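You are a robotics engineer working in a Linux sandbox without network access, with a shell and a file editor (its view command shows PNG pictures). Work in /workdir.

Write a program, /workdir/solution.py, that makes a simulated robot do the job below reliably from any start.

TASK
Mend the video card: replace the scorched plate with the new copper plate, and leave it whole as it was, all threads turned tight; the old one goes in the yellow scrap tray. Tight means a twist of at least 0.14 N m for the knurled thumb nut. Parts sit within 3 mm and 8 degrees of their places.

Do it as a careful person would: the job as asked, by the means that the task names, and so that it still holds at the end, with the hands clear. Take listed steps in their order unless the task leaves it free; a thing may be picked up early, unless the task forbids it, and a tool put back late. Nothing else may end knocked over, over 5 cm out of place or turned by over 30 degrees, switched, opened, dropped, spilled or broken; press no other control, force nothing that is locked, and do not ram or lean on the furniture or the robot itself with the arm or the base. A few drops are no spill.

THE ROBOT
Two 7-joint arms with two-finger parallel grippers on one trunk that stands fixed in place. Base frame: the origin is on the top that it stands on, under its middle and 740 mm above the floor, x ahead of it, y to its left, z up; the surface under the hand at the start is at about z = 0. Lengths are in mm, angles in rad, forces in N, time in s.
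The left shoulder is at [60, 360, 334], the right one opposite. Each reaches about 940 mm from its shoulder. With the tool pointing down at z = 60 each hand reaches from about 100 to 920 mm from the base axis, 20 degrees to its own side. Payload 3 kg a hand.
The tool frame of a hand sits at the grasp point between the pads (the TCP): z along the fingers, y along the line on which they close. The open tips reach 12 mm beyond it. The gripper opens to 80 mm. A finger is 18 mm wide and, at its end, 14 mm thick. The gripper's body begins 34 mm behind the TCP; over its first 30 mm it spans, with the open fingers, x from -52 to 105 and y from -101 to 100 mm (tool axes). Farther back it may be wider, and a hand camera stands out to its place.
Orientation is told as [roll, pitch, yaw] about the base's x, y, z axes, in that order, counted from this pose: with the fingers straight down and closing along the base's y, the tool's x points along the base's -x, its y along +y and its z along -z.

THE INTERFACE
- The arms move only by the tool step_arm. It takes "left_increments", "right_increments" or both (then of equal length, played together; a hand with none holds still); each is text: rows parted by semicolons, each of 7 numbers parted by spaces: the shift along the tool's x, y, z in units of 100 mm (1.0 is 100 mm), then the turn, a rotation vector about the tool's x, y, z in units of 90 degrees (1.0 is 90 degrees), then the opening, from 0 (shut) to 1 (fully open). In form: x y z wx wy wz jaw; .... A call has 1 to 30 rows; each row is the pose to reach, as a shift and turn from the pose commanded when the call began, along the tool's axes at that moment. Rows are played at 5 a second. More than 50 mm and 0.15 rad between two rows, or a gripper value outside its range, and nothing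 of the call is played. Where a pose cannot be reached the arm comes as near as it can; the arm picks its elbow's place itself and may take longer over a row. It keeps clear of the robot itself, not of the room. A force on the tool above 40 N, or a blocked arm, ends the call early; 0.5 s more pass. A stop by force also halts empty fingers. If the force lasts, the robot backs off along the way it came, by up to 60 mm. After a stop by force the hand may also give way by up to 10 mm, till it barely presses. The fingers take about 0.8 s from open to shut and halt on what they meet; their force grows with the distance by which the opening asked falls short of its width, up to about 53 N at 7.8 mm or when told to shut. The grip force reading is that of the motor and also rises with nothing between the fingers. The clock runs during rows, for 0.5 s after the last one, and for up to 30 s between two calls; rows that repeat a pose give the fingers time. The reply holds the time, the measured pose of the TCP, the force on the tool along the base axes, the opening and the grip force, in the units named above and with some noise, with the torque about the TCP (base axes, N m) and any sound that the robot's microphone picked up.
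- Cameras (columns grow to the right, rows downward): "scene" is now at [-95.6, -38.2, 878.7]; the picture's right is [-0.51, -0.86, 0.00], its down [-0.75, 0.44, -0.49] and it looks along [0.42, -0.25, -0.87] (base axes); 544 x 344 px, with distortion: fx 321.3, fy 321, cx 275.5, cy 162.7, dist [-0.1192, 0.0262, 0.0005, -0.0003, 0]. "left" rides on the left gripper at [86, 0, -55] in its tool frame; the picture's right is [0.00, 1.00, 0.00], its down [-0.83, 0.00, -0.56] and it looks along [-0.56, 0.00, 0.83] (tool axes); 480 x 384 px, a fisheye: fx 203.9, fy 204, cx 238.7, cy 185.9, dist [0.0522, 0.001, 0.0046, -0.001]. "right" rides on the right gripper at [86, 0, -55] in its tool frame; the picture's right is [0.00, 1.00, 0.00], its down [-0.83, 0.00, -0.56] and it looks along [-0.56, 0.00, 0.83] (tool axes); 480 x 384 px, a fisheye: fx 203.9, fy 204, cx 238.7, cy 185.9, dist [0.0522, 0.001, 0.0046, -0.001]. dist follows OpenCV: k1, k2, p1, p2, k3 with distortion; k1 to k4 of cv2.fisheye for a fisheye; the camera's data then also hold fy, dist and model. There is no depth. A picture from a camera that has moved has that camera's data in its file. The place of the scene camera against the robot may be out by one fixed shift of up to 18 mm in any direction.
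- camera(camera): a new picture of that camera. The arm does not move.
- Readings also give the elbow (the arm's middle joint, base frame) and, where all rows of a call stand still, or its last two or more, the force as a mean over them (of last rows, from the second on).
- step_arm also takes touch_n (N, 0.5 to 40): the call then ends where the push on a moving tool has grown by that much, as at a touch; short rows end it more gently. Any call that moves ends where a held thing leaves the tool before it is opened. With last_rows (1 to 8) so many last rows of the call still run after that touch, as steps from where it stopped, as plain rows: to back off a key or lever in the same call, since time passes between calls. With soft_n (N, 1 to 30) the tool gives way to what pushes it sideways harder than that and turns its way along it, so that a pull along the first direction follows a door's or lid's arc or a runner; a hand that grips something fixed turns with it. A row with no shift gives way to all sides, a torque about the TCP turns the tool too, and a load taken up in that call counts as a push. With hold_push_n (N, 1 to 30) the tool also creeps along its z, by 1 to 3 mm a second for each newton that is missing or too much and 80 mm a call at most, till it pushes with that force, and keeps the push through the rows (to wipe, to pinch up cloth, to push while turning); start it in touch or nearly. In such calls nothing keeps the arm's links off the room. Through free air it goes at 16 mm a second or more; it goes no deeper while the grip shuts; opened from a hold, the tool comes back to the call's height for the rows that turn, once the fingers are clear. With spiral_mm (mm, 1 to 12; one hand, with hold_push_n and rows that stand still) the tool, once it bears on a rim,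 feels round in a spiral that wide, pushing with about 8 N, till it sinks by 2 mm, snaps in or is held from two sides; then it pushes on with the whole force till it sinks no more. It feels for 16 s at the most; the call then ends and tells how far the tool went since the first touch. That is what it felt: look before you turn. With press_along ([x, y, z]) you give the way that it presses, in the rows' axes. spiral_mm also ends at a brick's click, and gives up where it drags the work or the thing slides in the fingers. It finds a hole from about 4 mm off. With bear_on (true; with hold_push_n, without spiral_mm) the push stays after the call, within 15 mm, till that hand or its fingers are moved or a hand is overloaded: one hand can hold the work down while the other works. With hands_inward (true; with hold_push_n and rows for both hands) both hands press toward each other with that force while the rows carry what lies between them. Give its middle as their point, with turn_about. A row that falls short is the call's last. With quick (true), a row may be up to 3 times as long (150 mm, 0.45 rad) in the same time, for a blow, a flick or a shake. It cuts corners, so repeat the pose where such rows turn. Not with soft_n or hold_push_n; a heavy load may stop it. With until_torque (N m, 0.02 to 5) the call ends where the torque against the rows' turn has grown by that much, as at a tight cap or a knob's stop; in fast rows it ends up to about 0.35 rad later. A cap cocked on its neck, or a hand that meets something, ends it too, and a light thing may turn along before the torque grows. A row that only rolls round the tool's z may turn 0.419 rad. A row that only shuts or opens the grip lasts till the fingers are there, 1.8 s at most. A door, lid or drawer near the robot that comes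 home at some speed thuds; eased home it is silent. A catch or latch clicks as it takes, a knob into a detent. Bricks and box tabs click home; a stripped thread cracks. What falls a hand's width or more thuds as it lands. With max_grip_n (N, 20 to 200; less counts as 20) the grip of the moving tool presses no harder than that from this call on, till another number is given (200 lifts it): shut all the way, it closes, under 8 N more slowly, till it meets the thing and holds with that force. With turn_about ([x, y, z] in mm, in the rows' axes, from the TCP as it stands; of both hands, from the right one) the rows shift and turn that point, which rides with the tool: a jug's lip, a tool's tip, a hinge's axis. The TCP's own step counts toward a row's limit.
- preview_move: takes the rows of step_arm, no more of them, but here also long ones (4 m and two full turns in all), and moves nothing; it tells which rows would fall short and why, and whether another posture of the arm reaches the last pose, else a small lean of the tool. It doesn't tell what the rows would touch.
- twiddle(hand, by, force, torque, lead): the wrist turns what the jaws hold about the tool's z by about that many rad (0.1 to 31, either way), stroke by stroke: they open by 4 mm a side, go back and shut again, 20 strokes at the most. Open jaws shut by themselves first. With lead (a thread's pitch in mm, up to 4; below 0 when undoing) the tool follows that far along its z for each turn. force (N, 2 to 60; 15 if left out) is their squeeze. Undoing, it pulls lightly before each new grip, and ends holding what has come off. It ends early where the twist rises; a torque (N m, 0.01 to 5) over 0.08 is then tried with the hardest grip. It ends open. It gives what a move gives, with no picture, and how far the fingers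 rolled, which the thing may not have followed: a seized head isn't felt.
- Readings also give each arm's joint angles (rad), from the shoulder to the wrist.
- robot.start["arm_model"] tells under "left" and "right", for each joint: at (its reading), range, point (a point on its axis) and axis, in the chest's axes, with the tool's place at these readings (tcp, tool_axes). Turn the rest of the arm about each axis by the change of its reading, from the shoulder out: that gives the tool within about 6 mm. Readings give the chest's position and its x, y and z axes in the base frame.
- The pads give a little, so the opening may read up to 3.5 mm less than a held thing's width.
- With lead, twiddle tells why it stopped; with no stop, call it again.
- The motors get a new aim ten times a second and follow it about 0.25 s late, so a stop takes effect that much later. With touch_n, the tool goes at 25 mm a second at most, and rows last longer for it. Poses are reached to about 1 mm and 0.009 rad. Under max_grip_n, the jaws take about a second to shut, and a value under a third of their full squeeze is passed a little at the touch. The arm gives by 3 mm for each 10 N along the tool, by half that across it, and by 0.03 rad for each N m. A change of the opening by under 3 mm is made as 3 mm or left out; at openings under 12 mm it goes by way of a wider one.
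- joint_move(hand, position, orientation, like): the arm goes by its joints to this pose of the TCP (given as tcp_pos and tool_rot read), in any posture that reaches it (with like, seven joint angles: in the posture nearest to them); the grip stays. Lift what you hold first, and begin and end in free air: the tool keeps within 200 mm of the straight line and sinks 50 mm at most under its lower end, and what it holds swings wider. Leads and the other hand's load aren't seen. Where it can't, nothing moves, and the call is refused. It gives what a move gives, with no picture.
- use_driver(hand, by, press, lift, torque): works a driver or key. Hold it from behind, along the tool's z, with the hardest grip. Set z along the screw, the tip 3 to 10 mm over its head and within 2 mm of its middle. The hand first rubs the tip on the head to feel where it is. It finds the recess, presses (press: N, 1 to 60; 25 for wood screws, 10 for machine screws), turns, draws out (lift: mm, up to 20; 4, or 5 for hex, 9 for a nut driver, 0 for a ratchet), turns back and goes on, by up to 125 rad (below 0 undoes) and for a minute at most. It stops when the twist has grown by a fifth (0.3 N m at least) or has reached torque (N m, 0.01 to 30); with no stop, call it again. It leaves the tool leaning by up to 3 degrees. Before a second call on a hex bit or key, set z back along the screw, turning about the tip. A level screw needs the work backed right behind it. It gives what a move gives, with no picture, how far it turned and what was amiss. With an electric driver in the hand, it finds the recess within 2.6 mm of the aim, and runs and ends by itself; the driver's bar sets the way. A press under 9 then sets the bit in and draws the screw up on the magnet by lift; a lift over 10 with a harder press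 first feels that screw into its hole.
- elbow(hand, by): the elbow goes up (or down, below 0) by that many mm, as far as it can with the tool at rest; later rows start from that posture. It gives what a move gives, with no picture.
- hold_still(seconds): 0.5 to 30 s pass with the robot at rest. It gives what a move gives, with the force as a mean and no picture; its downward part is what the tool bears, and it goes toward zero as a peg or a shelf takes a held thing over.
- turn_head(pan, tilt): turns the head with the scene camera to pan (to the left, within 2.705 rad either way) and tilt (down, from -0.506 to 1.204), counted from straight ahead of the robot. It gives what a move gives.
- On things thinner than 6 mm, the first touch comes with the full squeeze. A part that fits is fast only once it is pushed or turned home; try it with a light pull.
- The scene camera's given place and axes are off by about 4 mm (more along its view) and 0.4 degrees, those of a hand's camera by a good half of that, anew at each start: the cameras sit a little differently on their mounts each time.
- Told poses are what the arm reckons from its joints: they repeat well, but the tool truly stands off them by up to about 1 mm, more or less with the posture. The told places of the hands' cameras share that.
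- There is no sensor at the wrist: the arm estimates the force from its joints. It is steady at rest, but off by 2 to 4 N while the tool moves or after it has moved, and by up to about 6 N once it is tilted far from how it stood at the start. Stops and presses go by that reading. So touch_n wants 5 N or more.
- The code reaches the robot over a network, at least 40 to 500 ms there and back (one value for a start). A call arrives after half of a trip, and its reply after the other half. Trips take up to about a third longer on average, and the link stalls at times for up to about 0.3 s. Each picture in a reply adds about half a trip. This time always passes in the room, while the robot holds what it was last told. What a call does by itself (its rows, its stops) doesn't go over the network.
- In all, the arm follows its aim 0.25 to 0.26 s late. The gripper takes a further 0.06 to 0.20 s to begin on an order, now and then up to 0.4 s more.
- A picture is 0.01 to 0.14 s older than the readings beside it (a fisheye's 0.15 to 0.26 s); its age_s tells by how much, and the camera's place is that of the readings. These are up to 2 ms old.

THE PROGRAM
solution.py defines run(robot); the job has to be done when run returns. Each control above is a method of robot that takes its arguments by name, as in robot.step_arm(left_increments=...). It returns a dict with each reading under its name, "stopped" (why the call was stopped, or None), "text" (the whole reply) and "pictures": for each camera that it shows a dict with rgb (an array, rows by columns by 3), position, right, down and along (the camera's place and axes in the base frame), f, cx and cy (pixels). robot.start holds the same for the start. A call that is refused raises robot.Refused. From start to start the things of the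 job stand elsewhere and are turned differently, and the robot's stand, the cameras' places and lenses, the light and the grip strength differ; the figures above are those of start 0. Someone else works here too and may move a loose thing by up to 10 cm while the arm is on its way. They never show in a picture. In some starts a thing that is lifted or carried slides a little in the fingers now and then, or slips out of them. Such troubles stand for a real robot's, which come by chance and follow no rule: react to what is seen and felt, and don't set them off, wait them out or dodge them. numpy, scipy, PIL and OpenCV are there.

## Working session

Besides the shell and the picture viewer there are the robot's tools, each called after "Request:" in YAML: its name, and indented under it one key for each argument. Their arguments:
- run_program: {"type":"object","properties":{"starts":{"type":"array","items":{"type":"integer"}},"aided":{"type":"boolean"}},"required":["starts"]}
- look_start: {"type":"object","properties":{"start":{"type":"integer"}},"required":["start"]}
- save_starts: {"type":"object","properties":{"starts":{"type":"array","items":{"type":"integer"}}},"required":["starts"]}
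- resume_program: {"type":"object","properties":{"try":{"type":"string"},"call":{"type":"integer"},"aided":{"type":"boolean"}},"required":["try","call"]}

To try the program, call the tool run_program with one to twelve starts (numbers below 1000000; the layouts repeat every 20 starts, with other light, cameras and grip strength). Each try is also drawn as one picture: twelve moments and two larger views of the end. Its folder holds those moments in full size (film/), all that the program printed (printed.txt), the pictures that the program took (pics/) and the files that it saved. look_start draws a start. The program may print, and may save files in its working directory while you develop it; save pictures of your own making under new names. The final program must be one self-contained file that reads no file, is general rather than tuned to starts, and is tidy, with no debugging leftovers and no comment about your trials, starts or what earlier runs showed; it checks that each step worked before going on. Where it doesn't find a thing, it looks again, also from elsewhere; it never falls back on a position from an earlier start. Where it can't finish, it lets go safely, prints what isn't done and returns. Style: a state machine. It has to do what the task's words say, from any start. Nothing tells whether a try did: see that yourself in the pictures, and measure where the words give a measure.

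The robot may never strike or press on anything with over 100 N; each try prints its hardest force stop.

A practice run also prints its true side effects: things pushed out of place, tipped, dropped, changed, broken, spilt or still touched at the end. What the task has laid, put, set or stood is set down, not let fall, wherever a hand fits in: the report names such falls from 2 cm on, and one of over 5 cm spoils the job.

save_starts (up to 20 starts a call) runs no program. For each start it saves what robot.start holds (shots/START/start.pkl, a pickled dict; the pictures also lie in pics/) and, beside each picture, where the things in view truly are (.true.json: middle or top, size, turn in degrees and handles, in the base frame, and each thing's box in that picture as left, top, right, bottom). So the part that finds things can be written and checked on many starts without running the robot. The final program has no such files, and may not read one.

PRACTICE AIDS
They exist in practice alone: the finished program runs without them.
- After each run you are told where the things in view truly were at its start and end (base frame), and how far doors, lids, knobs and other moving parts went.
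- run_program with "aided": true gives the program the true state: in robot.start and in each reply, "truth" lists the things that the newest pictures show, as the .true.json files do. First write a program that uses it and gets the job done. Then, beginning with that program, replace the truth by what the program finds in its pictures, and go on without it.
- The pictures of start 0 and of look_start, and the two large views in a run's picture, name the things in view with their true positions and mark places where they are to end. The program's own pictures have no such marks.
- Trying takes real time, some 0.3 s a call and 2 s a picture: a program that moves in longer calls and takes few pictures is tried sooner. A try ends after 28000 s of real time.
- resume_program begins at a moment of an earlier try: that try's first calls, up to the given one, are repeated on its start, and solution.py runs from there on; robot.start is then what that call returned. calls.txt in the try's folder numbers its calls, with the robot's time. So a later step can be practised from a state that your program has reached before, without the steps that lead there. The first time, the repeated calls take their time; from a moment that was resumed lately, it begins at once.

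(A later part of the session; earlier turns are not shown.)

```bash
cd /workdir; wc -l src/*.py; cat src/70_job.py
```

```text
   112 src/10_geometry.py
   157 src/20_kinematics.py
   294 src/30_planner.py
   205 src/40_arm.py
   275 src/50_vision.py
   347 src/55_things.py
   397 src/60_handling.py
   541 src/70_job.py
  2328 total
# ----------------------------------------------------------------------------- the job

MOST_TROUBLES_IN_A_STEP = 12
MOST_TROUBLES = 30
MOST_TURNS = 14
TIGHT_TWIST = 0.2
TURNING_GRIP = 32
HARDEST_TURNING_GRIP = 40
LONGEST_SLIDE = 15.0
QUARTER_TURN_COST = 15.0
ELBOW_ROOM = 110.0


class State(enum.Enum):
    SURVEY = 'find the card, the tray and the copper plate'
    UNDO_NUT = 'undo the thumb nuts'
    PARK_NUT = 'take the thumb nuts off'
    PARK_COOLER = 'take the shroud and the heat sink off'
    SCRAP_OLD_PLATE = 'put the scorched plate in the tray'
    FIT_NEW_PLATE = 'fit the copper plate'
    SEAT_COOLER = 'put the heat sink and the shroud back'
    SET_NUT = 'put the thumb nuts back'
    TIGHTEN_NUT = 'turn the thumb nuts tight'
    INSPECT = 'check the card'
    RECOVER = 'put things right after a trouble'
    RIGHT_SHROUD = 'roll the fallen shroud back onto its feet'
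    DONE = 'done'


PUTTING_STATES = (State.SCRAP_OLD_PLATE, State.FIT_NEW_PLATE, State.SEAT_COOLER, State.SET_NUT)


class Job:
    """The state machine. A state's method does one step and checks it; what is known then gives the next state."""

    def __init__(self, robot):
        self.robot, self.room = robot, Room()
        self.arms = {hand: Arm(robot, hand, self.room) for hand in SIDE}
        self.hand = Handling(self.arms['right'], self.room)
        self.card, self.views = None, []
        self.shroud = Part('shroud', self.room, SHROUD, TIPPED_SHROUD, OVERTURNED_SHROUD)
        self.sink = Part('heat sink', self.room, SINK)
        self.old_plate = Part('scorched plate', self.room, OLD_PLATE)
        self.new_plate = Part('copper plate', self.room, NEW_PLATE)
        self.tray = Part('tray', self.room, TRAY)
        self.nuts = [Part(name, self.room, NUT, LYING_NUT) for name in ('first nut', 'second nut')]
        self.surveyed = self.inspected = False
        self.step, self.part = State.SURVEY, None
        self.trouble, self.troubles, self.moved = None, [], None

    @property
    def arm(self):
        return self.hand.arm

    def on_card(self, z, along=0.0):
        return self.card @ level(along, 0, z)

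    def is_on_stud(self, nut):
        return nut is not self.hand.carried and nut.is_at(shifted(nut.home, z=2), 8)

    def next_step(self):
        """The state that comes next, and the part that it deals with."""
        if not self.surveyed:
            return State.SURVEY, None
        if not self.new_plate.fitted:
            for nut in self.nuts:
                if not nut.is_parked():
                    return (State.UNDO_NUT if self.is_on_stud(nut) else State.PARK_NUT), nut
            for part in (self.shroud, self.sink):
                if not part.is_parked():
                    return State.PARK_COOLER, part
            if not self.old_plate.fitted:
                return State.SCRAP_OLD_PLATE, self.old_plate
            return State.FIT_NEW_PLATE, self.new_plate
        for part in (self.sink, self.shroud):
            if not part.fitted:
                return State.SEAT_COOLER, part
        for nut in reversed(self.nuts):
            if not nut.tight:
                return (State.TIGHTEN_NUT if self.is_on_stud(nut) else State.SET_NUT), nut
        return (State.DONE if self.inspected else State.INSPECT), None

    def troubles_in_step(self):
        return self.troubles.count((self.step, self.part))

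    def run(self):
        state = self.step
        while state is not State.DONE:
            self.hand.variety = 4.0 * self.troubles_in_step()
            try:
                getattr(self, state.name.lower())()
            except (Trouble, self.robot.Refused) as trouble:
                print(f'Trouble at "{state.value}": {trouble}.')
                self.troubles.append((self.step, self.part))
                if self.troubles_in_step() > MOST_TROUBLES_IN_A_STEP or len(self.troubles) > MOST_TROUBLES:
                    break
                self.trouble, state = trouble, State.RECOVER
            else:
                self.step, self.part = self.next_step()
                state = self.step if self.shroud.kind is SHROUD else State.RIGHT_SHROUD
        self.let_go()
        steps = list(State)
        left = [later.value for later in steps[steps.index(self.step):steps.index(State.RECOVER)]]
        print('Not done: ' + '; '.join(left) + '.' if left else 'The card is mended.')

    def let_go(self):
        """Sets down what the hand may still hold, and takes the hand away."""
        hand, arm = self.hand, self.arm
        with contextlib.suppress(Trouble, self.robot.Refused):
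            if hand.carried is not None:
                self.lay_aside(self.parking_spots(hand.carried))
        with contextlib.suppress(Trouble, self.robot.Refused):
            if hand.carried is not None:
                arm.lower(arm.aim[2, 3] - 12, 6)
                hand.release()
            hand.open_fingers()
            arm.stand_by()

    # ---- finding things

    def use(self, hand):
        """Makes one arm the working one, with the other out of its way."""
        self.arms[other(hand)].stand_by()
        self.hand.arm = self.arms[hand]

    def head_views(self):
        yield View(self.robot.camera(camera='scene')['pictures']['scene'])
        for arm in self.arms.values():
            arm.stand_by()
        for pan, tilt in ((0, 1.2), (-0.9, 1.1), (0.9, 1.1), (0, 0.8), (-1.8, 1.1), (1.8, 1.1)):
            self.robot.turn_head(pan=pan, tilt=tilt)
            yield View(self.robot.camera(camera='scene')['pictures']['scene'])

    def calibrate(self, views, place):
        """Corrects the working camera's mount from views of the shroud; gives that one's pose, or None."""
        place, quality, shift = fit_outline(views, SHROUD, redness, place, calibrate=True)
        if quality < 0.7:
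            return None
        self.arm.lens_shift = shift
        return place

    def calibrate_closely(self, views):
        """Adds views from near to those from high up; gives the shroud's pose as the near ones show it."""
        near = self.hand.look_round(self.shroud.place[:3, 3], TRAVEL_HEIGHT + 5)
        place = self.calibrate(views + near, self.shroud.place)
        if place is None:
            raise Trouble('the shroud does not show clearly')
        self.arm.calibrated = True
        return fit_outline(near, SHROUD, redness, place, reach=4.0)[0]

    def change_hands(self, part):
        """Lets the other arm go on if it can reach a part."""
        hand, room = self.arm.hand, self.room_at_rest()
        ways = (way_up(other(hand), part.place @ grip)[::-1] for _, grip in part.kind.grips + part.kind.spare_grips)
        if not any(room.can_reach(other(hand), way) for way in ways):
            return
        self.use(other(hand))
        try:
            if not self.arm.calibrated:
                self.calibrate_closely(self.hand.look_round(self.shroud.place[:3, 3], OVERVIEW_HEIGHT))
        except Trouble:
            self.use(hand)

    def overview(self, hand, spot):
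        """Looks down on a spot with one hand; gives the card's pose if it lies there."""
        self.use(hand)
        self.views = self.hand.look_round(spot, OVERVIEW_HEIGHT)
        for guess in list(SHROUD.guesses(self.views, spot, SHROUD_TOP, 200)):
            place = self.calibrate(self.views, guess)
            if place is not None:
                return at_height(place, 0)
        return None

    def find_card(self):
        for head_view in self.head_views():
            for spot in red_patches(head_view)[:1]:
                card = self.overview(min(SIDE, key=lambda hand: norm(spot - shoulder(hand))), spot)
                if card is not None:
                    return card
        raise Trouble('the card is not to be seen')

    def room_at_rest(self):
        """The room with nothing low on the table and the arms out of each other's way."""
        room = copy.copy(self.room)
        room.low, room.joints = {}, {side: REST for side in SIDE}
        return room

    def ease(self, hand):
        """How well an arm reaches the places of the job."""
        room = self.room_at_rest()
        parts = [self.sink, self.new_plate, self.old_plate, *self.nuts]
        reached = [np.mean([room.can_stand(hand, part.place @ grip) for _, grip in part.kind.grips]) for part in parts]
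        reached.append(np.mean([room.can_stand(hand, self.tray.place @ grip) for _, grip in OLD_PLATE.grips]))
        return float(np.log(np.array(reached) + 0.001).sum()) + (0.5 if hand == self.arm.hand else 0.0)

    def note_card(self, card):
        self.card = card
        self.room.work = carry(card, (40, -100, 0))[:2]
        self.room.low.update(card_solids(card))
        self.shroud.begin_at(self.on_card(SHROUD_TOP))
        self.sink.begin_at(self.on_card(FAN_TOP))
        self.old_plate.begin_at(self.on_card(SEAT_TOP))
        self.hand.pocket = self.old_plate.home
        for nut, end in zip(self.nuts, (1, -1)):
            nut.begin_at(self.on_card(NUT_TOP, end * STUD_SPACING))

    def may_lie_at(self, part, kind, place):
        """Whether a part could rest on something there, and no twin of it does."""
        points = carry(place, kind.body)
        under = max(solid.top * (solid.ground_distance(points).min() < 3) for solid in self.room.pieces(part.name))
        taken = part in self.nuts and any(nut.is_at(place, 18) for nut in self.nuts if nut is not part)
        return -5 < points[:, 2].min() < under + 8 and not taken

    def sightings(self, part, views, near, reach):
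        """The kinds and poses in which views show a part round a pose, the likeliest first.

        It is taken to lie flat at a height that is known unless another pose fits clearly better.
        """
        def fitted(kind, start, spread, doubt):
            place, quality = kind.fit(views, start, spread)
            return doubt + 0.1 * gap(place, near)[0] / reach - quality, quality, kind, place

        def distinct(fits):
            fits = cheapest_first(fits)
            return [fit for i, fit in enumerate(fits) if all(gap(fit[3], better[3])[0] > 30 for better in fits[:i])]

        def plausible(fits):
            return [fit for fit in fits if fit[1] > fit[2].sure and self.may_lie_at(part, *fit[2:])]

        fits = []
        for kind in part.kinds:
            starts = [level(*near[:3, 3], yaw_of(near))] + [part.home] * int(gap(part.home, near)[0] < reach + 40)
            for z in {round(near[2, 3]), kind.size[2], kind.size[2] + BOARD_TOP, round(part.home[2, 3])}:
                starts += kind.guesses(views, near[:3, 3], z, reach)
            fits += [fitted(kind, start, LYING_FLAT, 0.0) for start in starts]
            fits += [fitted(kind, start, LEVEL_ANYWHERE, 0.05) for start in starts]
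        for kind in part.kinds[::-1] * 2:
            if not any(fit[1] > CLEAR_FIT - 0.05 for fit in plausible(fits)):
                rough = distinct(fit for fit in fits if fit[2] is kind and fit[1] > 0.15)[:3]
                fits += [fitted(kind, fit[3] @ rest, ANY_POSE, 0.12) for fit in rough for rest in kind.rests]
        return [fit[2:] for fit in distinct(plausible(fits))]

    def likely_places(self, part):
        """Where a part was last, then where it shows from high up."""
        yield part.place
        for centre in (part.place, self.card):
            views = self.hand.look_round(centre[:2, 3], OVERVIEW_HEIGHT)
            yield from [place for _, place in self.sightings(part, views, part.place, 400)[:3]]

    def locate(self, part):
        """Looks for a part till it shows from near. On its stud or on the table, that tells more than the views do."""
        for near in self.likely_places(part):
            views = self.hand.look_round(near[:2, 3], 150)
            for kind, found in self.sightings(part, views, near, 70)[:1]:
                ways = [way for _, way in any_way_round(kind, [(0, found)])]
                place = min(ways, key=lambda way: gap(way, part.place)[1])
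                flat = level(*place[:3, 3], yaw_of(place))
                over_table = all(piece.ground_distance(place[:3, 3]) > 0 for piece in self.room.pieces(part.name))
                if kind is NUT and norm(place[:2, 3] - part.home[:2, 3]) < 4:
                    place = at_height(part.home, np.clip(place[2, 3], NUT_TOP, NUT_LOOSE_TOP))
                elif over_table and place[2, 3] < kind.size[2] + 4 and tilt_of(place) < (0.04 if kind.is_long else 0.1):
                    place = kind.fit(views, at_height(flat, kind.size[2]))[0]
                elif tilt_of(place) < 0.04:
                    place = flat
                elif kind is LYING_NUT:
                    place = unrolled(place)
                part.kind = kind
                part.put(place)
                return
        raise Trouble(f'the {part.name} is not to be seen')

    def parking_spots(self, part):
        """Free places on the table for a part, as (cost, pose)."""
        step, kind = 5, part.kind
        offsets = np.arange(-510, 511, step)
        ground = carry(self.card, grid(offsets, offsets))
        free = (np.nan_to_num(colour_at(self.views, bare, ground)).max(0) > 0.5).astype(np.uint8)
        free = cv2.distanceTransform(cv2.morphologyEx(free, cv2.MORPH_CLOSE, np.ones((5, 5))), cv2.DIST_L2, 5) * step
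        for solid in [solid for name, solid in self.room.low.items() if name != part.name] + self.room.tall:
            free = np.minimum(free, solid.ground_distance(ground))
        cells = np.argwhere(norm(ground - self.card[:3, 3], axis=-1)[::3, ::3] < 400) * 3
        where = ground[cells[:, 0], cells[:, 1]]
        reach = norm((where - shoulder(self.arm.hand))[:, :2], axis=-1)
        effort = (norm(where - part.place[:3, 3], axis=-1) / 30 + np.maximum(np.abs(reach - 430) - 170, 0) / 8
                  + np.maximum(ELBOW_ROOM - self.room.tall_slack(where[:, None] + (0, 0, 90), 0), 0) / 5)
        spots = []
        for yaw in np.arange(0, max(kind.period, 0.1), math.pi / 6):
            under = cells[:, None] + np.round(carry(level(0, 0, 0, yaw), kind.underside)[:, 1::-1] / step).astype(int)
            least = free[under[..., 0], under[..., 1]].min(-1)
            cost = np.where(least < 25, np.inf, effort + np.maximum(60 - least, 0) / 4)
            for _ in range(9 if kind.period else 16):
                best = cost.argmin()
                if np.isfinite(cost[best]):
                    spots.append((cost[best], level(*where[best, :2], kind.size[2], yaw_of(self.card) + yaw)))
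                    cost[norm(where - where[best], axis=-1) < 55] = np.inf
        if not spots:
            raise Trouble('there is no free place on the table')
        cheapest = min(cost for cost, _ in spots)
        return any_way_round(kind, [(cost - cheapest, spot) for cost, spot in spots])

    def seats(self, part):
        """The poses in which a part is where it has to end, as (cost, pose)."""
        if part is self.old_plate:
            floor = at_height(self.tray.place, TRAY_FLOOR + OLD_PLATE.size[2])
            return any_way_round(OLD_PLATE, [(0, floor), (2, floor @ level(0, 0, 0, math.pi / 4))])
        if part is self.new_plate:
            ways = any_way_round(NEW_PLATE, [(0, self.old_plate.home)])
            return [(QUARTER_TURN_COST * (gap(seat, part.home)[1] > math.pi / 4), seat) for _, seat in ways]
        if part in self.nuts:
            seats = any_way_round(NUT, [(0, at_height(part.home, NUT_LOOSE_TOP))])
            return [(cost, seat @ KNOB_IN_NUT) for cost, seat in seats] if part.kind is LYING_NUT else seats
        return [(0, part.home)]

    # ---- the states

    def survey(self):
        self.room.work = None
        for arm in self.arms.values():
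            arm.rise(OVERVIEW_HEIGHT + 20)
        card = self.find_card()
        tray = TRAY.find(self.views, card[:3, 3], TRAY.size[2], 450)
        plate = NEW_PLATE.find(self.views, card[:3, 3], HOLDER_TOP, 420)
        if tray is None or plate is None:
            raise Trouble('the tray or the copper plate is not to be seen')
        if (inv(card) @ tray)[1, 3] < 0:
            card = card @ level(0, 0, 0, math.pi)
        leaflet = find_leaflet(self.views, card)
        if leaflet is None:
            raise Trouble('the leaflet is not to be seen')
        self.room.tall = leaflet_solids(leaflet)
        self.tray.begin_at(tray)
        self.new_plate.begin_at(plate)
        self.room.low['holder'] = holder_solid(self.views, plate)
        self.note_card(card)
        best = max(SIDE, key=self.ease)
        if best != self.arm.hand and self.overview(best, card[:3, 3]) is None:
            raise Trouble('the other hand does not see the card')
        self.note_card(at_height(self.calibrate_closely(self.views), 0))
        self.surveyed = True

    def undo_nut(self):
        """Ends with the nut in the hand, so that it can't catch in its thread again."""
        hand, arm, nut = self.hand, self.arm, self.part
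        grip, stroke = hand.take_up_turning(nut, -1)
        start = arm.aim
        for _ in np.arange(0, MOST_TURNS, -stroke / (2 * math.pi)):
            squeeze = FULL_GRIP if nut.place[2, 3] < NUT_TOP + THREAD_PITCH else TURNING_GRIP
            start, whole = hand.turn(nut, start, stroke, squeeze)
            if whole and nut.place[2, 3] > NUT_LOOSE_TOP - 1:
                gripped, z = arm.aim, arm.tool[2, 3]
                if arm.move(shifted(gripped, z=5), speed=5, rest=1, touch_n=12) and arm.tool[2, 3] - z > 3:
                    nut.put(arm.tool @ inv(grip))
                    hand.take_hold(nut, grip)
                    return
                arm.move(gripped)
            hand.wind_back(start, stroke)
        raise Trouble('the nut does not come off')

    def lay_aside(self, spots):
        """Sets the held part down on the table and looks where it lies."""
        hand, part = self.hand, self.hand.carried
        spot = hand.bring(spots)
        hand.set_down(spot)
        part.put(level(*part.place[:2, 3], spot[2, 3], yaw_of(part.place)))
        hand.confirm(part, 12)
        part.put(part.place)

    def keep_spot_for(self, part):
        """Marks the place where a part of the cooler is likely to be put once what lies on it is off."""
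        room, low = self.room, self.room.low
        over = [self.shroud, part] + [nut for nut in self.nuts if not nut.is_parked()]
        room.low = {name: solid for name, solid in low.items() if name not in [upper.name for upper in over]}
        try:
            plans = room.plans(self.arm.hand, self.hand.skims(part, part.kind.grips, self.parking_spots(part)), 2)
        finally:
            room.low = low
        if plans:
            room.low['kept for the ' + part.name] = Box(plans[0][2][1], part.kind.size, ())

    def park(self, part, suits=lambda spot: True):
        for later in (self.sink, self.shroud):
            is_due = not (later is part or later.is_parked() or later.fitted)
            if is_due and 'kept for the ' + later.name not in self.room.low:
                self.keep_spot_for(later)
        self.room.low.pop('kept for the ' + part.name, None)
        spots = [(cost, spot) for cost, spot in self.parking_spots(part) if suits(spot)]
        if self.hand.carried is None:
            self.hand.fetch(part, spots, spare=True)
        self.lay_aside(spots)

    def park_nut(self):
        self.park(self.part)

    def park_cooler(self):
        self.park(self.part)

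    def scrap_old_plate(self):
        hand, plate = self.hand, self.old_plate
        hand.fetch(plate, self.seats(plate))
        spot = hand.bring(self.seats(plate))
        hand.confirm(self.tray, 12)
        hand.set_down(spot)
        plate.put(at_height(plate.place, spot[2, 3]))
        hand.confirm(plate, 15)
        plate.fitted = True

    def bring_over_seat(self, part):
        """Fetches a part and brings it over one of its seats, which it gives.

        A long part that has slid in the fingers shows well how it sits and is aimed anew; a small one is gripped anew.
        """
        hand, seats = self.hand, self.seats(part)
        slid = hand.fetch(part, seats)
        for _ in range(4):
            if slid > (LONGEST_SLIDE if part.kind.is_long else FIRM_HOLD):
                raise Trouble(f'the {part.name} slid in the fingers')
            seat = hand.bring(seats)
            slid = hand.slide()
            if slid <= FIRM_HOLD:
                return seat
        raise Trouble(f'the {part.name} keeps sliding in the fingers')

    def check_seated(self, part, seat, within=3.0):
        part.put(seat)
        self.hand.confirm(part, within)
        part.fitted = True

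    def as_seen(self, view, seat):
        """A seat on the bare card, shifted to where a view shows that."""
        card, quality, _ = fit_outline([view], BARE_CARD, any_colour, self.card, KNOWN_PLACE, 4.0)
        return shifted(seat, *(card - self.card)[:2, 3]) if quality > BARE_CARD.sure else seat

    def fit_new_plate(self):
        """The pocket leaves little play, so plate and card are taken from one view, whose errors then cancel."""
        hand, plate = self.hand, self.new_plate
        seat = self.bring_over_seat(plate)
        view = self.arm.look()
        seen = NEW_PLATE.fit_held(view, plate.place)[0]
        hand.held = inv(view.tool) @ shifted(plate.place, *(seen - plate.place)[:2, 3])
        hand.insert(self.as_seen(view, seat), 3, 1.5)
        hand.release()
        self.check_seated(plate, self.as_seen(self.arm.look(), seat), 2.2)

    def seat_cooler(self):
        part = self.part
        seat = self.bring_over_seat(part)
        self.hand.insert(seat, STUD_TOP - (seat[2, 3] - part.kind.size[2]), 2.0)
        self.hand.release()
        self.check_seated(part, seat)

    def set_nut(self):
        """A soft grip lets the nut give if it catches on its stud."""
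        nut = self.part
        seat = self.bring_over_seat(nut)
        self.hand.insert(seat, STUD_TOP + NUT.size[2] - NUT_LOOSE_TOP, 3.5, SOFT_GRIP)
        self.hand.release()
        if nut.kind is LYING_NUT:
            nut.kind = NUT
            nut.put(seat @ inv(KNOB_IN_NUT))
            self.locate(nut)
        else:
            self.check_seated(nut, seat)

    def tighten_nut(self):
        """Runs a nut down its thread and on, till it stands fast against a twist that is enough.

        The pads slip round the nut well before its thread would strip.
        """
        hand, nut = self.hand, self.part
        _, stroke = hand.take_up_turning(nut, 1)
        start, squeeze = self.arm.aim, TURNING_GRIP
        for _ in np.arange(0, MOST_TURNS, stroke / (2 * math.pi)):
            start, _ = hand.turn(nut, start, stroke, TURNING_GRIP)
            hand.wind_back(start, stroke)
            if nut.place[2, 3] < NUT_TOP + 0.1:
                twist = hand.twist_withstood(start, min(stroke, 2 * FLAT_ANGLE), squeeze)
                if twist > TIGHT_TWIST:
                    print(f'The {nut.name} is tight with {twist:.2f} N m.')
                    nut.put(nut.home)
                    nut.tight = True
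                    return
                squeeze = min(squeeze + 4, HARDEST_TURNING_GRIP)
        raise Trouble('the nut does not come tight')

    def inspect(self):
        views = self.hand.look_round(self.card[:3, 3], TRAVEL_HEIGHT + 15)
        for part in (*self.nuts, self.shroud):
            place, quality = part.kind.fit(views, part.home, ANY_POSE)
            if quality < part.kind.sure or norm(place[:3, 3] - part.home[:3, 3]) > 2.5:
                self.part, part.tight = part, False
                raise Trouble(f'the {part.name} does not sit as it did')
        self.inspected = True

    def work_round(self, part):
        """Where the arm has found no way with a part, it moves that to an easier place; next the other arm goes on."""
        if self.step in PUTTING_STATES and part is not self.moved:
            self.moved = part
            grips = self.hand.grips_for(part, self.seats(part))
            self.park(part, lambda spot: any(self.hand.takes_easily(part, spot, grip) for grip in grips))
        else:
            self.moved = None
            self.change_hands(part)

    def lies_in_tray(self, part):
        corners = carry(inv(self.tray.place) @ part.place, part.kind.body)
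        return np.abs(corners[:, :2]).max() < TRAY.size[0] / 2 and corners[:, 2].max() < 0

    def recover(self):
        hand, part = self.hand, self.part
        if hand.carried is not None:
            self.lay_aside(self.parking_spots(hand.carried))
        else:
            hand.open_fingers()
            if part is not None:
                self.locate(part)
        if part is self.old_plate:
            self.locate(self.tray)
            part.fitted = self.lies_in_tray(part)
        if part is not None and isinstance(self.trouble, NoWay):
            self.work_round(part)

    def right_shroud(self):
        hand, shroud, kind = self.hand, self.shroud, self.shroud.kind
        spots = [(cost, at_height(spot, 0) @ kind.righted) for cost, spot in self.parking_spots(shroud)]
        spots = any_way_round(kind, spots)
        if hand.fetch(shroud, spots, spare=True) > LONGEST_SLIDE:
            raise Trouble('the shroud slid in the fingers')
        hand.set_down(hand.bring(spots))
        self.locate(shroud)
        if shroud.kinds.index(shroud.kind) >= shroud.kinds.index(kind):
            raise Trouble('the shroud rolled back')


def any_way_round(kind, targets):
    return [(cost, target @ level(0, 0, 0, yaw)) for cost, target in targets for yaw in kind.same_looks()]


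def run(robot):
    Job(robot).run()
```

```bash
cd /workdir; cat src/55_things.py
```

```text
# ----------------------------------------------------------------------------- the things of the job

STUD_SPACING = 86.0
BOARD_TOP = 12.0
STUD_TOP = 65.5
SHROUD_TOP = 52.0
FAN_TOP = 48.0
SEAT_TOP = 20.0
NUT_TOP = 76.0
NUT_LOOSE_TOP = 81.0
NUT_AXIS_DEPTH = 9.75
HOLDER_TOP = 19.0
TRAY_FLOOR = 4.0
LEAFLET_WIDTH = 420.0
LEAFLET_LEAN = 0.47
CLEAR_FIT = 0.85
LEANS = tuple(pose(turn=turn) for turn in ((0, 0, 0), (0.3, 0, 0), (-0.3, 0, 0), (0, 0.2, 0), (0, -0.2, 0)))
# (x, y, top, length, width) of the card's base, lugs, board, edge connector, pocket and clamps.
CARD_PIECES = ((0, 0, 5, 226, 92), (0, 0, 9, 268, 24), (0, 0, 12, 202, 70), (-23, -38, 12, 88, 8), (0, 0, 17, 46, 46),
               (70, 38, 16, 18, 15), (70, -38, 16, 18, 15), (-70, 38, 16, 18, 15))


def shroud_walls():
    rim = rectangle(160, 58, 4)
    sides, ends = rim[rim[:, 2] == 0], rim[(rim[:, 2] != 0) & (np.abs(rim[:, 1]) > 11)]
    fans = [wall(circle(x, 22.6, 32, -1), 0, np.nan) for x in (-33, 33)]
    return np.vstack([wall(sides, 0, -10.5), wall(ends, 0, np.nan), *fans])


def overturned_shroud_outline():
    rim = rectangle(153, 58, 4)
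    sides, ends = rim[rim[:, 2] == 0], rim[(rim[:, 2] != 0) & (np.abs(rim[:, 1]) > 11)]
    fans = [wall(circle(x, 22.6, 24, -1), -26, -29) for x in (-33, 33)]
    boss = circle(86, 8, 24)
    boss = wall(boss[boss[:, 0] > 84], 0, -29)
    walls = [wall(sides, -19, -29), wall(ends, 0, np.nan), *fans, boss, boss * (-1, 1, -1, 1, 1, 1)]
    return walls_outline(np.vstack(walls), (0, 0))


def tipped_shroud_outline():
    """Its top stands upright, with the ends pointing along -y."""
    top, end = rectangle(147, 10.5, 6), rectangle(3, 18, 2) + (75, -14.5, 0, 0)
    boss = rectangle(16, 24, 3) + (86, -7, 0, 0)
    end = np.vstack([wall(end[end[:, 2] <= 0], 0, -58), wall(boss[boss[:, 2] > 0], -29, -29)])
    return walls_outline(np.vstack([wall(top[top[:, 2] == 0], 0, -58), end, end * (-1, 1, -1, 1, 1, 1)]), (0, 0))


def sink_walls():
    """Its two eyes and their necks, the fins next to the fans, its sides, and the fans' hubs and screws."""
    ring, neck, block = circle(86, 8, 24), rectangle(158, 13.6, 2), rectangle(125.8, 58, 4)
    fin = block[block[:, 2] > 0] * (1, 1, -1, 1)
    screws = [circle(33 + x, 1.9, 4) + (0, y, 0, 0) for x in (-21.6, 21.6) for y in (-21.6, 21.6)]
    eye = np.vstack([ring[ring[:, 0] > 82], circle(86, 3.1, 12, -1), neck[(neck[:, 0] > 73) & (neck[:, 2] == 0)]])
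    end = np.vstack([wall(eye, -25, -25), wall(fin, -12, -12), wall(np.vstack([circle(33, 8.1, 12), *screws]), 0, 0)])
    return np.vstack([end, end * (-1, 1, -1, 1, 1, 1), wall(block[block[:, 2] == 0][::3], -8, -28)])


def card_walls():
    """The long sides of its base, its edge connector, its clamps and its memory chips."""
    base = rectangle(226, 92, 6)
    walls = [wall(base[base[:, 2] == 0], 5, 0), wall(rectangle(87, 8, 4) + (-23, -38.5, 0, 0), 11.8, 10)]
    walls += [wall(rectangle(16, 13, 4) + (x, y, 0, 0), 16, 16) for x, y in ((70, 37), (70, -37), (-70, 37))]
    walls += [wall(rectangle(12, 14, 4) + (x, y, 0, 0), 13, 13) for x in (-52, -36, 36, 52) for y in (-16, 16)]
    return np.vstack(walls)


def lying_nut_outline(eye):
    """The rims, the hole and the flanks of a nut with its axis along x, as far as it doesn't hide them itself."""
    eye = eye + (0, 0, NUT_AXIS_DEPTH)
    towards, distance = math.atan2(eye[2], eye[1]), math.hypot(eye[1], eye[2])
    rows = []
    for x, radius, count in ((9, 9.9, 24), (-9, 9.9, 24), (-15, 6.6, 16), (9, 2.6, 8), (-15, 2.6, 8)):
        edge_on = abs(eye[0] - x) < 0.3 * distance
        rows += [(x, radius, angle, np.sign(x)) for angle in np.arange(count) * 2 * math.pi / count
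                 if not edge_on or radius * math.cos(angle) > 3]
    for radius, xs in ((9.9, range(-8, 9, 2)), (6.6, (-14, -12.5, -11))):
        rows += [(x, radius, side * math.acos(min(1.0, radius / distance)), 0) for x in xs for side in (-1, 1)]
    x, radius, angle, end = np.array(rows).T
    cos, sin = np.cos(angle + towards), np.sin(angle + towards)
    points = np.stack([x, radius * cos, radius * sin], -1)
    rays = points + np.linspace(1, 28, 14)[:, None, None] * (eye - points) / norm(eye - points, axis=-1, keepdims=True)
    girth = 9.6 * (np.abs(rays[..., 0]) < 8.8) + 6.3 * (np.abs(rays[..., 0] + 11.8) < 3)
    seen = (norm(rays[..., 1:], axis=-1) >= girth).all(0)
    normals, tangents = np.stack([end, cos, sin], -1), np.stack([end == 0, -sin * end, cos * end], -1)
    return points[seen] - (0, 0, NUT_AXIS_DEPTH), normals[seen], tangents[seen]


def unrolled(place):
    """A lying nut's pose turned about its axis, so that its top is up."""
    axis = place @ level(0, 0, -NUT_AXIS_DEPTH)
    return level(*axis[:3, 3], yaw_of(axis)) @ pose(turn=(0, -math.asin(axis[2, 0]), 0)) @ level(0, 0, NUT_AXIS_DEPTH)


def grip_pose(yaw, depth, along, pitch):
    """The tool in a part's frame, with its camera's side raised by pitch and its tips so deep under the top."""
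    tip = 12 * math.cos(pitch) + 9 * abs(math.sin(pitch))
    return level(0, 0, 0, yaw) @ level(along, 0, tip - depth) @ FINGERS_DOWN @ pose(turn=(0, pitch, 0))


@dataclasses.dataclass(eq=False)
class Kind:
    """A kind of thing, how it looks and how it is gripped. A thing's pose is that of the middle of its top."""

    size: tuple
    period: float  # the turn that leaves it the same, 0 if any does
    face: tuple  # the size of its top
    colour: object
    outline: object  # a function of the eye, or rows of walls
    channels: tuple  # images in which its outline may show
    patches: tuple = ()  # (x, length, width) of what has its colour, if not the whole top
    hollow: float = 0.0  # how far under the top that lies
    pieces: tuple = None  # as a box has them
    tries: int = 2  # of fitting the outline, from guesses a little apart
    sure: float = 0.45  # the least share of the outline that must show
    sure_held: float = None  # the same between the fingers, if they hide most of it
    rests: tuple = LEANS  # ways in which it may lie on something uneven, from a pose that fits roughly
    blur: float = 0.0  # what one view can't tell of its place
    lean: float = 0.75  # how far it may lean while it is carried
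    opening: float = 80.0
    holds: tuple = ()  # (cost, depth, shift along it, pitch) of its grips
    spares: tuple = ()  # (frame, width, holds) of grips that will only do to lay it aside
    righted: object = None  # of a fallen thing: the pose over the table from which it settles nearer to upright

    def __post_init__(self):
        yaws = sorted({*self.same_looks().round(6), round(math.pi, 6)})
        self.grips = [(cost, grip_pose(yaw, *hold)) for cost, *hold in self.holds for yaw in yaws]
        self.spare_grips, self.spare_widths = [], {}
        for (frame, width, holds), yaw in itertools.product(self.spares, yaws):
            for cost, *hold in holds:
                grip = frame @ grip_pose(yaw, *hold)
                self.spare_grips.append((cost, grip))
                self.spare_widths[id(grip)] = width
        if not callable(self.outline):
            self.outline = walls_outline(self.outline, self.face)
        self.patches = self.patches or ((0, *self.face),)
        self.is_long = self.size[0] > 2 * self.size[1]
        self.depth = max((hold[1] for hold in self.holds + sum((spare[2] for spare in self.spares), ())), default=0.0)
        spans = (np.linspace(-side, side, 2 + side // 20) / 2 for side in self.size[:2])
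        self.underside = grid(*spans, -self.size[2]).reshape(-1, 3)
        self.body = np.vstack([self.underside * (1, 1, share) for share in (0, 0.5, 1)])

    def width_in(self, grip):
        return self.spare_widths.get(id(grip), self.size[1])

    def opening_round(self, width):
        return self.opening + width - self.size[1]

    def same_looks(self):
        return np.arange(0, 2 * math.pi - 0.01, self.period or math.pi / 6)

    def fit(self, views, guess, spread=LYING_FLAT, frame=None):
        """The pose near a guess that fits the views, and how sure it is that this thing lies there."""
        spread = tuple(spread[:5]) + (spread[5] if self.period else 1e-5,)
        axes, chance, best = guess if frame is None else frame, np.random.default_rng(0), (guess, 0.0)
        face = np.array([grid(*(np.linspace(-side, side, 8) / 2 for side in size)) + (x, 0, -self.hollow)
                         for x, *size in self.patches])
        for attempt, channel in zip(range(self.tries), itertools.cycle(self.channels)):
            nudge = chance.normal(0, np.minimum(spread, (3, 3, 4, 0.03, 0.03, 0.04))) * (attempt >= len(self.channels))
            start = axes @ pose(nudge[:3], nudge[3:]) @ inv(axes) @ guess
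            place, quality, _ = fit_outline(views, self, channel, start, spread, 7.0, frame)
            if frame is None:
                quality *= min(1.0, float(mean_of(colour_at(views, self.colour, carry(place, face)), least=8)) / 0.45)
            if quality > best[1] + 0.03:
                best = place, quality
            if quality > CLEAR_FIT:
                break
        return best

    def fit_held(self, view, guess):
        """The same for a thing between the pads, where it can do little but sink and, if it is long, tip.

        From straight above its sinking doesn't show.
        """
        ray = guess[:3, 3] - view.eye
        spread = (1.2, 1, 0.1 + 10 * (1 - ray[2] ** 2 / (ray @ ray)), 0.005, 0.3 if self.is_long else 0.005, 0.01)
        return self.fit([view], guess, spread, level(*view.tool[:3, 3], yaw_of(view.tool)))

    def guesses(self, views, near, z, reach, count=4):
        """Poses at a height round a point where the thing's colour shows in about its shape."""
        step = max(2.0, self.face[1] / 12)
        offsets = np.arange(-reach - self.face[0], reach + self.face[0], step)
        points = grid(near[0] + offsets, near[1] + offsets, z)
        seen = mean_of(colour_at(views, self.colour, points), 0).astype(np.float32)
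        half = math.ceil(0.75 * self.face[0] / step) + 3
        patch = grid(*[np.arange(-half, half + 1) * step] * 2)
        yaws, scores = np.arange(0, max(self.period, 0.1), 0.13), []
        for yaw in yaws:
            turned = carry(level(0, 0, 0, -yaw), patch)[..., :2]
            beyond = np.min([(np.abs(turned - (x, 0)) - np.array(size) / 2).max(-1) for x, *size in self.patches], 0)
            inside, round_it = beyond < 0, (beyond > step) & (beyond < 4 * step)
            kernel = inside / inside.sum() - round_it / round_it.sum()
            scores.append(cv2.filter2D(seen, -1, kernel.astype(np.float32)))
        score = np.max(scores, 0) * (norm(points[..., :2] - near[:2], axis=-1) < reach)
        for _ in range(count):
            cell = np.unravel_index(score.argmax(), score.shape)
            if score[cell] < 0.12:
                return
            yaw = yaws[np.argmax([layer[cell] for layer in scores])]
            for turn in np.arange(8) * math.pi / 4 if self.period > math.pi else (0,):
                yield level(*points[cell], yaw + turn)
            score[norm(points - points[cell], axis=-1) < 0.7 * self.face[0]] = 0

    def find(self, views, near, z, reach, spread=LYING_FLAT):
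        """The pose of the thing within reach of a point, or None."""
        fits = [self.fit(views, guess, spread) for guess in self.guesses(views, near, z, reach)]
        place, quality = max(fits, key=lambda fit: fit[1], default=(None, 0.0))
        return place if quality > self.sure else None


NUT_WALLS = np.vstack([wall(circle(0, 9.9, 24), 0, 0), wall(circle(0, 2.6, 8, -1), 0, 0)])
PLATE_WALLS = np.vstack([wall(rectangle(40, 40, 3), 0, 0), wall(rectangle(40, 40, 3), np.nan, -6)])
PLATE_HOLDS = ((0, 4.5, 0, 0.0), (5, 4.5, 0, 0.2), (10, 4.5, 0, 0.4), (14, 4.5, 0, 0.5), (17, 4.5, 0, 0.58),
               (19, 4.5, 0, 0.65), (21, 4.5, 0, 0.72), (18, 3, 8, 0.3), (18, 3, -8, -0.3), (20, 3, 8, 0.45),
               (22, 3, 8, 0.58), (24, 3, 12, 0.52), (25, 3, 12, 0.62))
SHROUD = Kind((188, 58, 29), math.pi, (160, 58), red, shroud_walls(), (redness,),
              pieces=((0, 0, 0, 160, 58, 29), (0, 0, 0, 188, 16, 29)),
              holds=((0, 11, 0, 0.0), (6, 11, 15, 0.0), (8, 11, 0, 0.15), (9, 11, 25, 0.15), (12, 11, 38, 0.2),
                     (16, 11, 52, 0.25), (18, 11, 52, 0.4), (10, 7, 0, 0.0), (22, 11, 68, 0.2)),
              spares=((np.eye(4), 16, ((28, 11, 91, 0.0), (30, 11, 92.5, 0.2))),))
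# A fallen shroud is pinched by an end wall and rolled: from its back onto its side, and from there onto its feet.
OVERTURNED_SHROUD = Kind((188, 58, 29), math.pi, (160, 58), red, overturned_shroud_outline(), (redness,),
                         hollow=25.0, sure=0.55, lean=1.9, righted=pose((0, -15, 29), (math.pi / 2, 0, 0)),
                         spares=[(level(x, y, 0, math.pi / 2), 3, ((0, 15, 0, -0.45), (3, 15, 0, -0.3),
                                                                   (6, 15, 0, 0.6)))
                                 for x in (-75, 75) for y in (-24, 24)])
TIPPED_SHROUD = Kind((188, 48, 58), 2 * math.pi, (160, 10), red, tipped_shroud_outline(), (redness,),
                     pieces=((0, -9, 0, 188, 29, 58),), sure=0.55, lean=1.9, righted=pose((0, -9, 50), (1.05, 0, 0)),
                     spares=[(level(x, -19, 0, math.pi / 2), 3, ((0, 15, 0, -0.25), (4, 15, 0, 0.0), (6, 15, 0, 0.25)))
                             for x in (-75, 75)])
SINK = Kind((188, 58, 28), math.pi, (118, 52), deep_blue, sink_walls(), (any_colour, whiteness),
            patches=((-33, 11, 11), (33, 11, 11)), tries=24, sure=0.55, lean=0.35,
            pieces=((0, 0, 0, 118, 52, 8), (0, 0, -8, 126, 58, 20), (0, 0, -25, 188, 16, 3)),
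            holds=((0, 24, 0, 0.15), (3, 24, 12, 0.2), (7, 24, 24, 0.25), (13, 24, 36, 0.3), (16, 24, 42, 0.2),
                   (19, 24, 48, 0.2), (24, 24, 53, 0.2), (9, 20, 0, 0.1), (14, 15, 0, 0.0), (24, 15, 22, 0.1)))
NUT = Kind((20, 20, 24), 0, (17, 17), pale, NUT_WALLS, (whiteness, any_colour), tries=12, sure=0.6, blur=2.5,
           opening=38.0, holds=((0, 20, 0, 0.0), (5, 20, 0, -0.12), (9, 20, 0, 0.25), (13, 10, 0, 0.0)),
           spares=((np.eye(4), 20, ((24, 18, 0, 0.5), (30, 18, 0, 0.7))),))
# A lying nut's pose is that of the top of its knob. A slanting grip lets the hand stand it up on its stud.
LYING_NUT = Kind((30, 20, 19), 2 * math.pi, (18, 12), pale, lying_nut_outline, (any_colour, whiteness),
                 pieces=((-3, 0, 0, 24, 20, 19),), sure=0.55, sure_held=0.3, lean=1.9, opening=38.0,
                 rests=tuple(level(0, 0, 0, yaw) @ pose(turn=(0, pitch, 0))
                             for yaw in (0, math.pi) for pitch in (0, 0.35, -0.35)),
                 holds=((0, 17, 2.5, 0.72), (2, 17, 2.5, 0.62), (6, 17, -1.5, -0.42), (10, 17, 1, 0.3),
                        (14, 17, 0, 0.0), (7, 13, 2.5, 0.72), (12, 13, -1.5, -0.42), (16, 12, 0, 0.0)),
                 spares=[(level(-3 * math.sin(turn), 0, 0, turn), width,
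                          ((cost, 16, 0, 0.0), (cost + 6, 12, 0, 0.0), (cost + 8, 16, 0, 0.4), (cost + 12, 16, 0, 0.7)))
                         for turn, width, cost in zip(np.arange(1, 8) * math.pi / 8, (26, 29, 29, 24, 29, 29, 26),
                                                      (24, 30, 26, 18, 26, 30, 24))])
KNOB_IN_NUT = pose((0, 0, -9), (0, -math.pi / 2, 0)) @ level(0, 0, NUT_AXIS_DEPTH)
NEW_PLATE = Kind((40, 40, 6), math.pi / 2, (40, 40), copper, PLATE_WALLS, (any_colour, warmth), tries=8,
                 opening=51.0, holds=PLATE_HOLDS)
OLD_PLATE = Kind((40, 40, 6), math.pi / 2, (40, 40), brown, wall(rectangle(40, 40, 3), 0, np.nan), (warmth, darkness),
                 blur=2.0, opening=51.0, holds=PLATE_HOLDS)
TRAY = Kind((104, 104, 24), math.pi / 2, (104, 104), yellow, wall(rectangle(104, 104, 8), 0, -24), (yellowness,),
            pieces=((0, 0, -20, 104, 104, 4), (50, 0, 0, 4, 104, 24), (-50, 0, 0, 4, 104, 24),
                    (0, 50, 0, 104, 4, 24), (0, -50, 0, 104, 4, 24)))
BARE_CARD = Kind((226, 92, 0), 2 * math.pi, (0, 0), None, card_walls(), (any_colour,))


class Part:
    """A loose thing: where it is, where it was at first, and how far it has been dealt with.

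    Each of the ways in which it may lie counts as a kind; the first is the usual one.
    """

    def __init__(self, name, room, *kinds):
        self.name, self.room, self.kinds, self.kind = name, room, kinds, kinds[0]
        self.place = self.home = None
        self.fitted = self.tight = False

    def put(self, place):
        self.place = place
        self.room.low[self.name] = Box(place, self.kind.size, self.kind.pieces)

    def begin_at(self, place):
        self.home = place
        self.put(place)

    def is_at(self, place, within):
        return norm(self.place[:3, 3] - place[:3, 3]) < within

    def is_parked(self):
        return self.kind.righted is None and self.place[2, 3] < self.kind.size[2] + 4


def red_patches(view):
    """Where a view shows large red patches on a blue ground, the likeliest first."""
    count, labels = cv2.connectedComponents(cv2.dilate(red(view).astype(np.uint8), np.ones((3, 3))))
    found = []
    for label in range(1, count):
        pixels = np.argwhere(labels == label)[:, ::-1]
        middle = view.on_plane(pixels.mean(0), SHROUD_TOP)
        if len(pixels) > 25 and norm(middle[:2]) < 900:
            ground = mean_of(colour_at([view], blue, middle * (1, 1, 0) + grid(*[np.linspace(-130, 130, 14)] * 2)))
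            found.append((len(pixels) * (float(ground) + 0.02), middle))
    return [middle for _, middle in sorted(found, key=lambda item: -item[0])]


def find_leaflet(views, card):
    """The pose of the middle of the leaflet's lower edge, with y pointing behind it, or None.

    Seen from the front it is a pale band of known width with the coloured table before and beside it.
    """
    step, half = 5.0, LEAFLET_WIDTH / 2
    offsets = np.arange(-600, 600, step)
    x, y = np.moveaxis(grid(np.arange(-56, 57) * step, np.arange(-8, 9) * step)[..., :2], -1, 0)
    band = (np.abs(x) < half) & (y > 0) & (y < 30)
    before = (np.abs(x) < half) & (y < 0) & (y > -30)
    beside = (np.abs(x) > half + 12) & (np.abs(y - 5) < 20)
    ground = grid(offsets, offsets)
    seen = mean_of(colour_at(views, paper, carry(card, ground)), 0).astype(np.float32)
    best, best_score = None, 0.45
    for yaw in np.arange(-0.7, 0.7, 0.02):
        cells = (carry(level(0, 0, 0, yaw), ground)[..., :2] - offsets[0]) / step
        turned = cv2.remap(seen, cells.astype(np.float32), None, cv2.INTER_LINEAR)
        inside, *outside = (cv2.filter2D(turned, -1, (part / part.sum()).astype(np.float32))
                            for part in (band, before, beside & (x < 0), beside & (x > 0)))
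        score = inside - outside[0] - 0.25 * (outside[1] + outside[2])
        score *= (np.abs(ground[..., 0]) < 250) & (np.abs(ground[..., 1] - 210) < 160)
        cell = np.unravel_index(score.argmax(), score.shape)
        if score[cell] > best_score:
            best, best_score = card @ level(0, 0, 0, yaw) @ level(*ground[cell]), score[cell]
    return best


def leaflet_solids(edge):
    face = edge @ pose(turn=(-LEAFLET_LEAN, 0, 0)) @ level(0, 10, 300)
    return [Box(face, (LEAFLET_WIDTH + 30, 20, 300)), Box(edge @ level(0, 170, 268), (LEAFLET_WIDTH + 30, 70, 268))]


def holder_solid(views, plate):
    """The copper plate lies on one of two posts on a pink board."""
    far_half = grid(np.linspace(0, 65, 8), np.linspace(-28, 28, 7), -8)
    ways = [at_height(plate, 13) @ level(0, 0, 0, yaw) @ level(39, 0) for yaw in NEW_PLATE.same_looks()]
    holder = max(ways, key=lambda way: mean_of(colour_at(views, pink, carry(way, far_half))))
    return Box(holder, (150, 70, 13), ((0, 0, -8, 150, 70, 5), (-39, 0, 0, 24, 24, 13), (39, 0, 0, 24, 24, 13)))


def card_solids(card):
    pieces = [(x, y, top - 18, length, width, top) for x, y, top, length, width in CARD_PIECES]
    solids = {'board': Box(card @ level(0, 0, 18), (262, 86, 18), pieces),
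              'bracket': Box(card @ level(-101, 0, 28), (4, 76, 28))}
    for end in (-1, 1):
        solids[f'stud {end}'] = Box(card @ level(end * STUD_SPACING, 0, STUD_TOP), (8, 8, STUD_TOP))
    return solids
```

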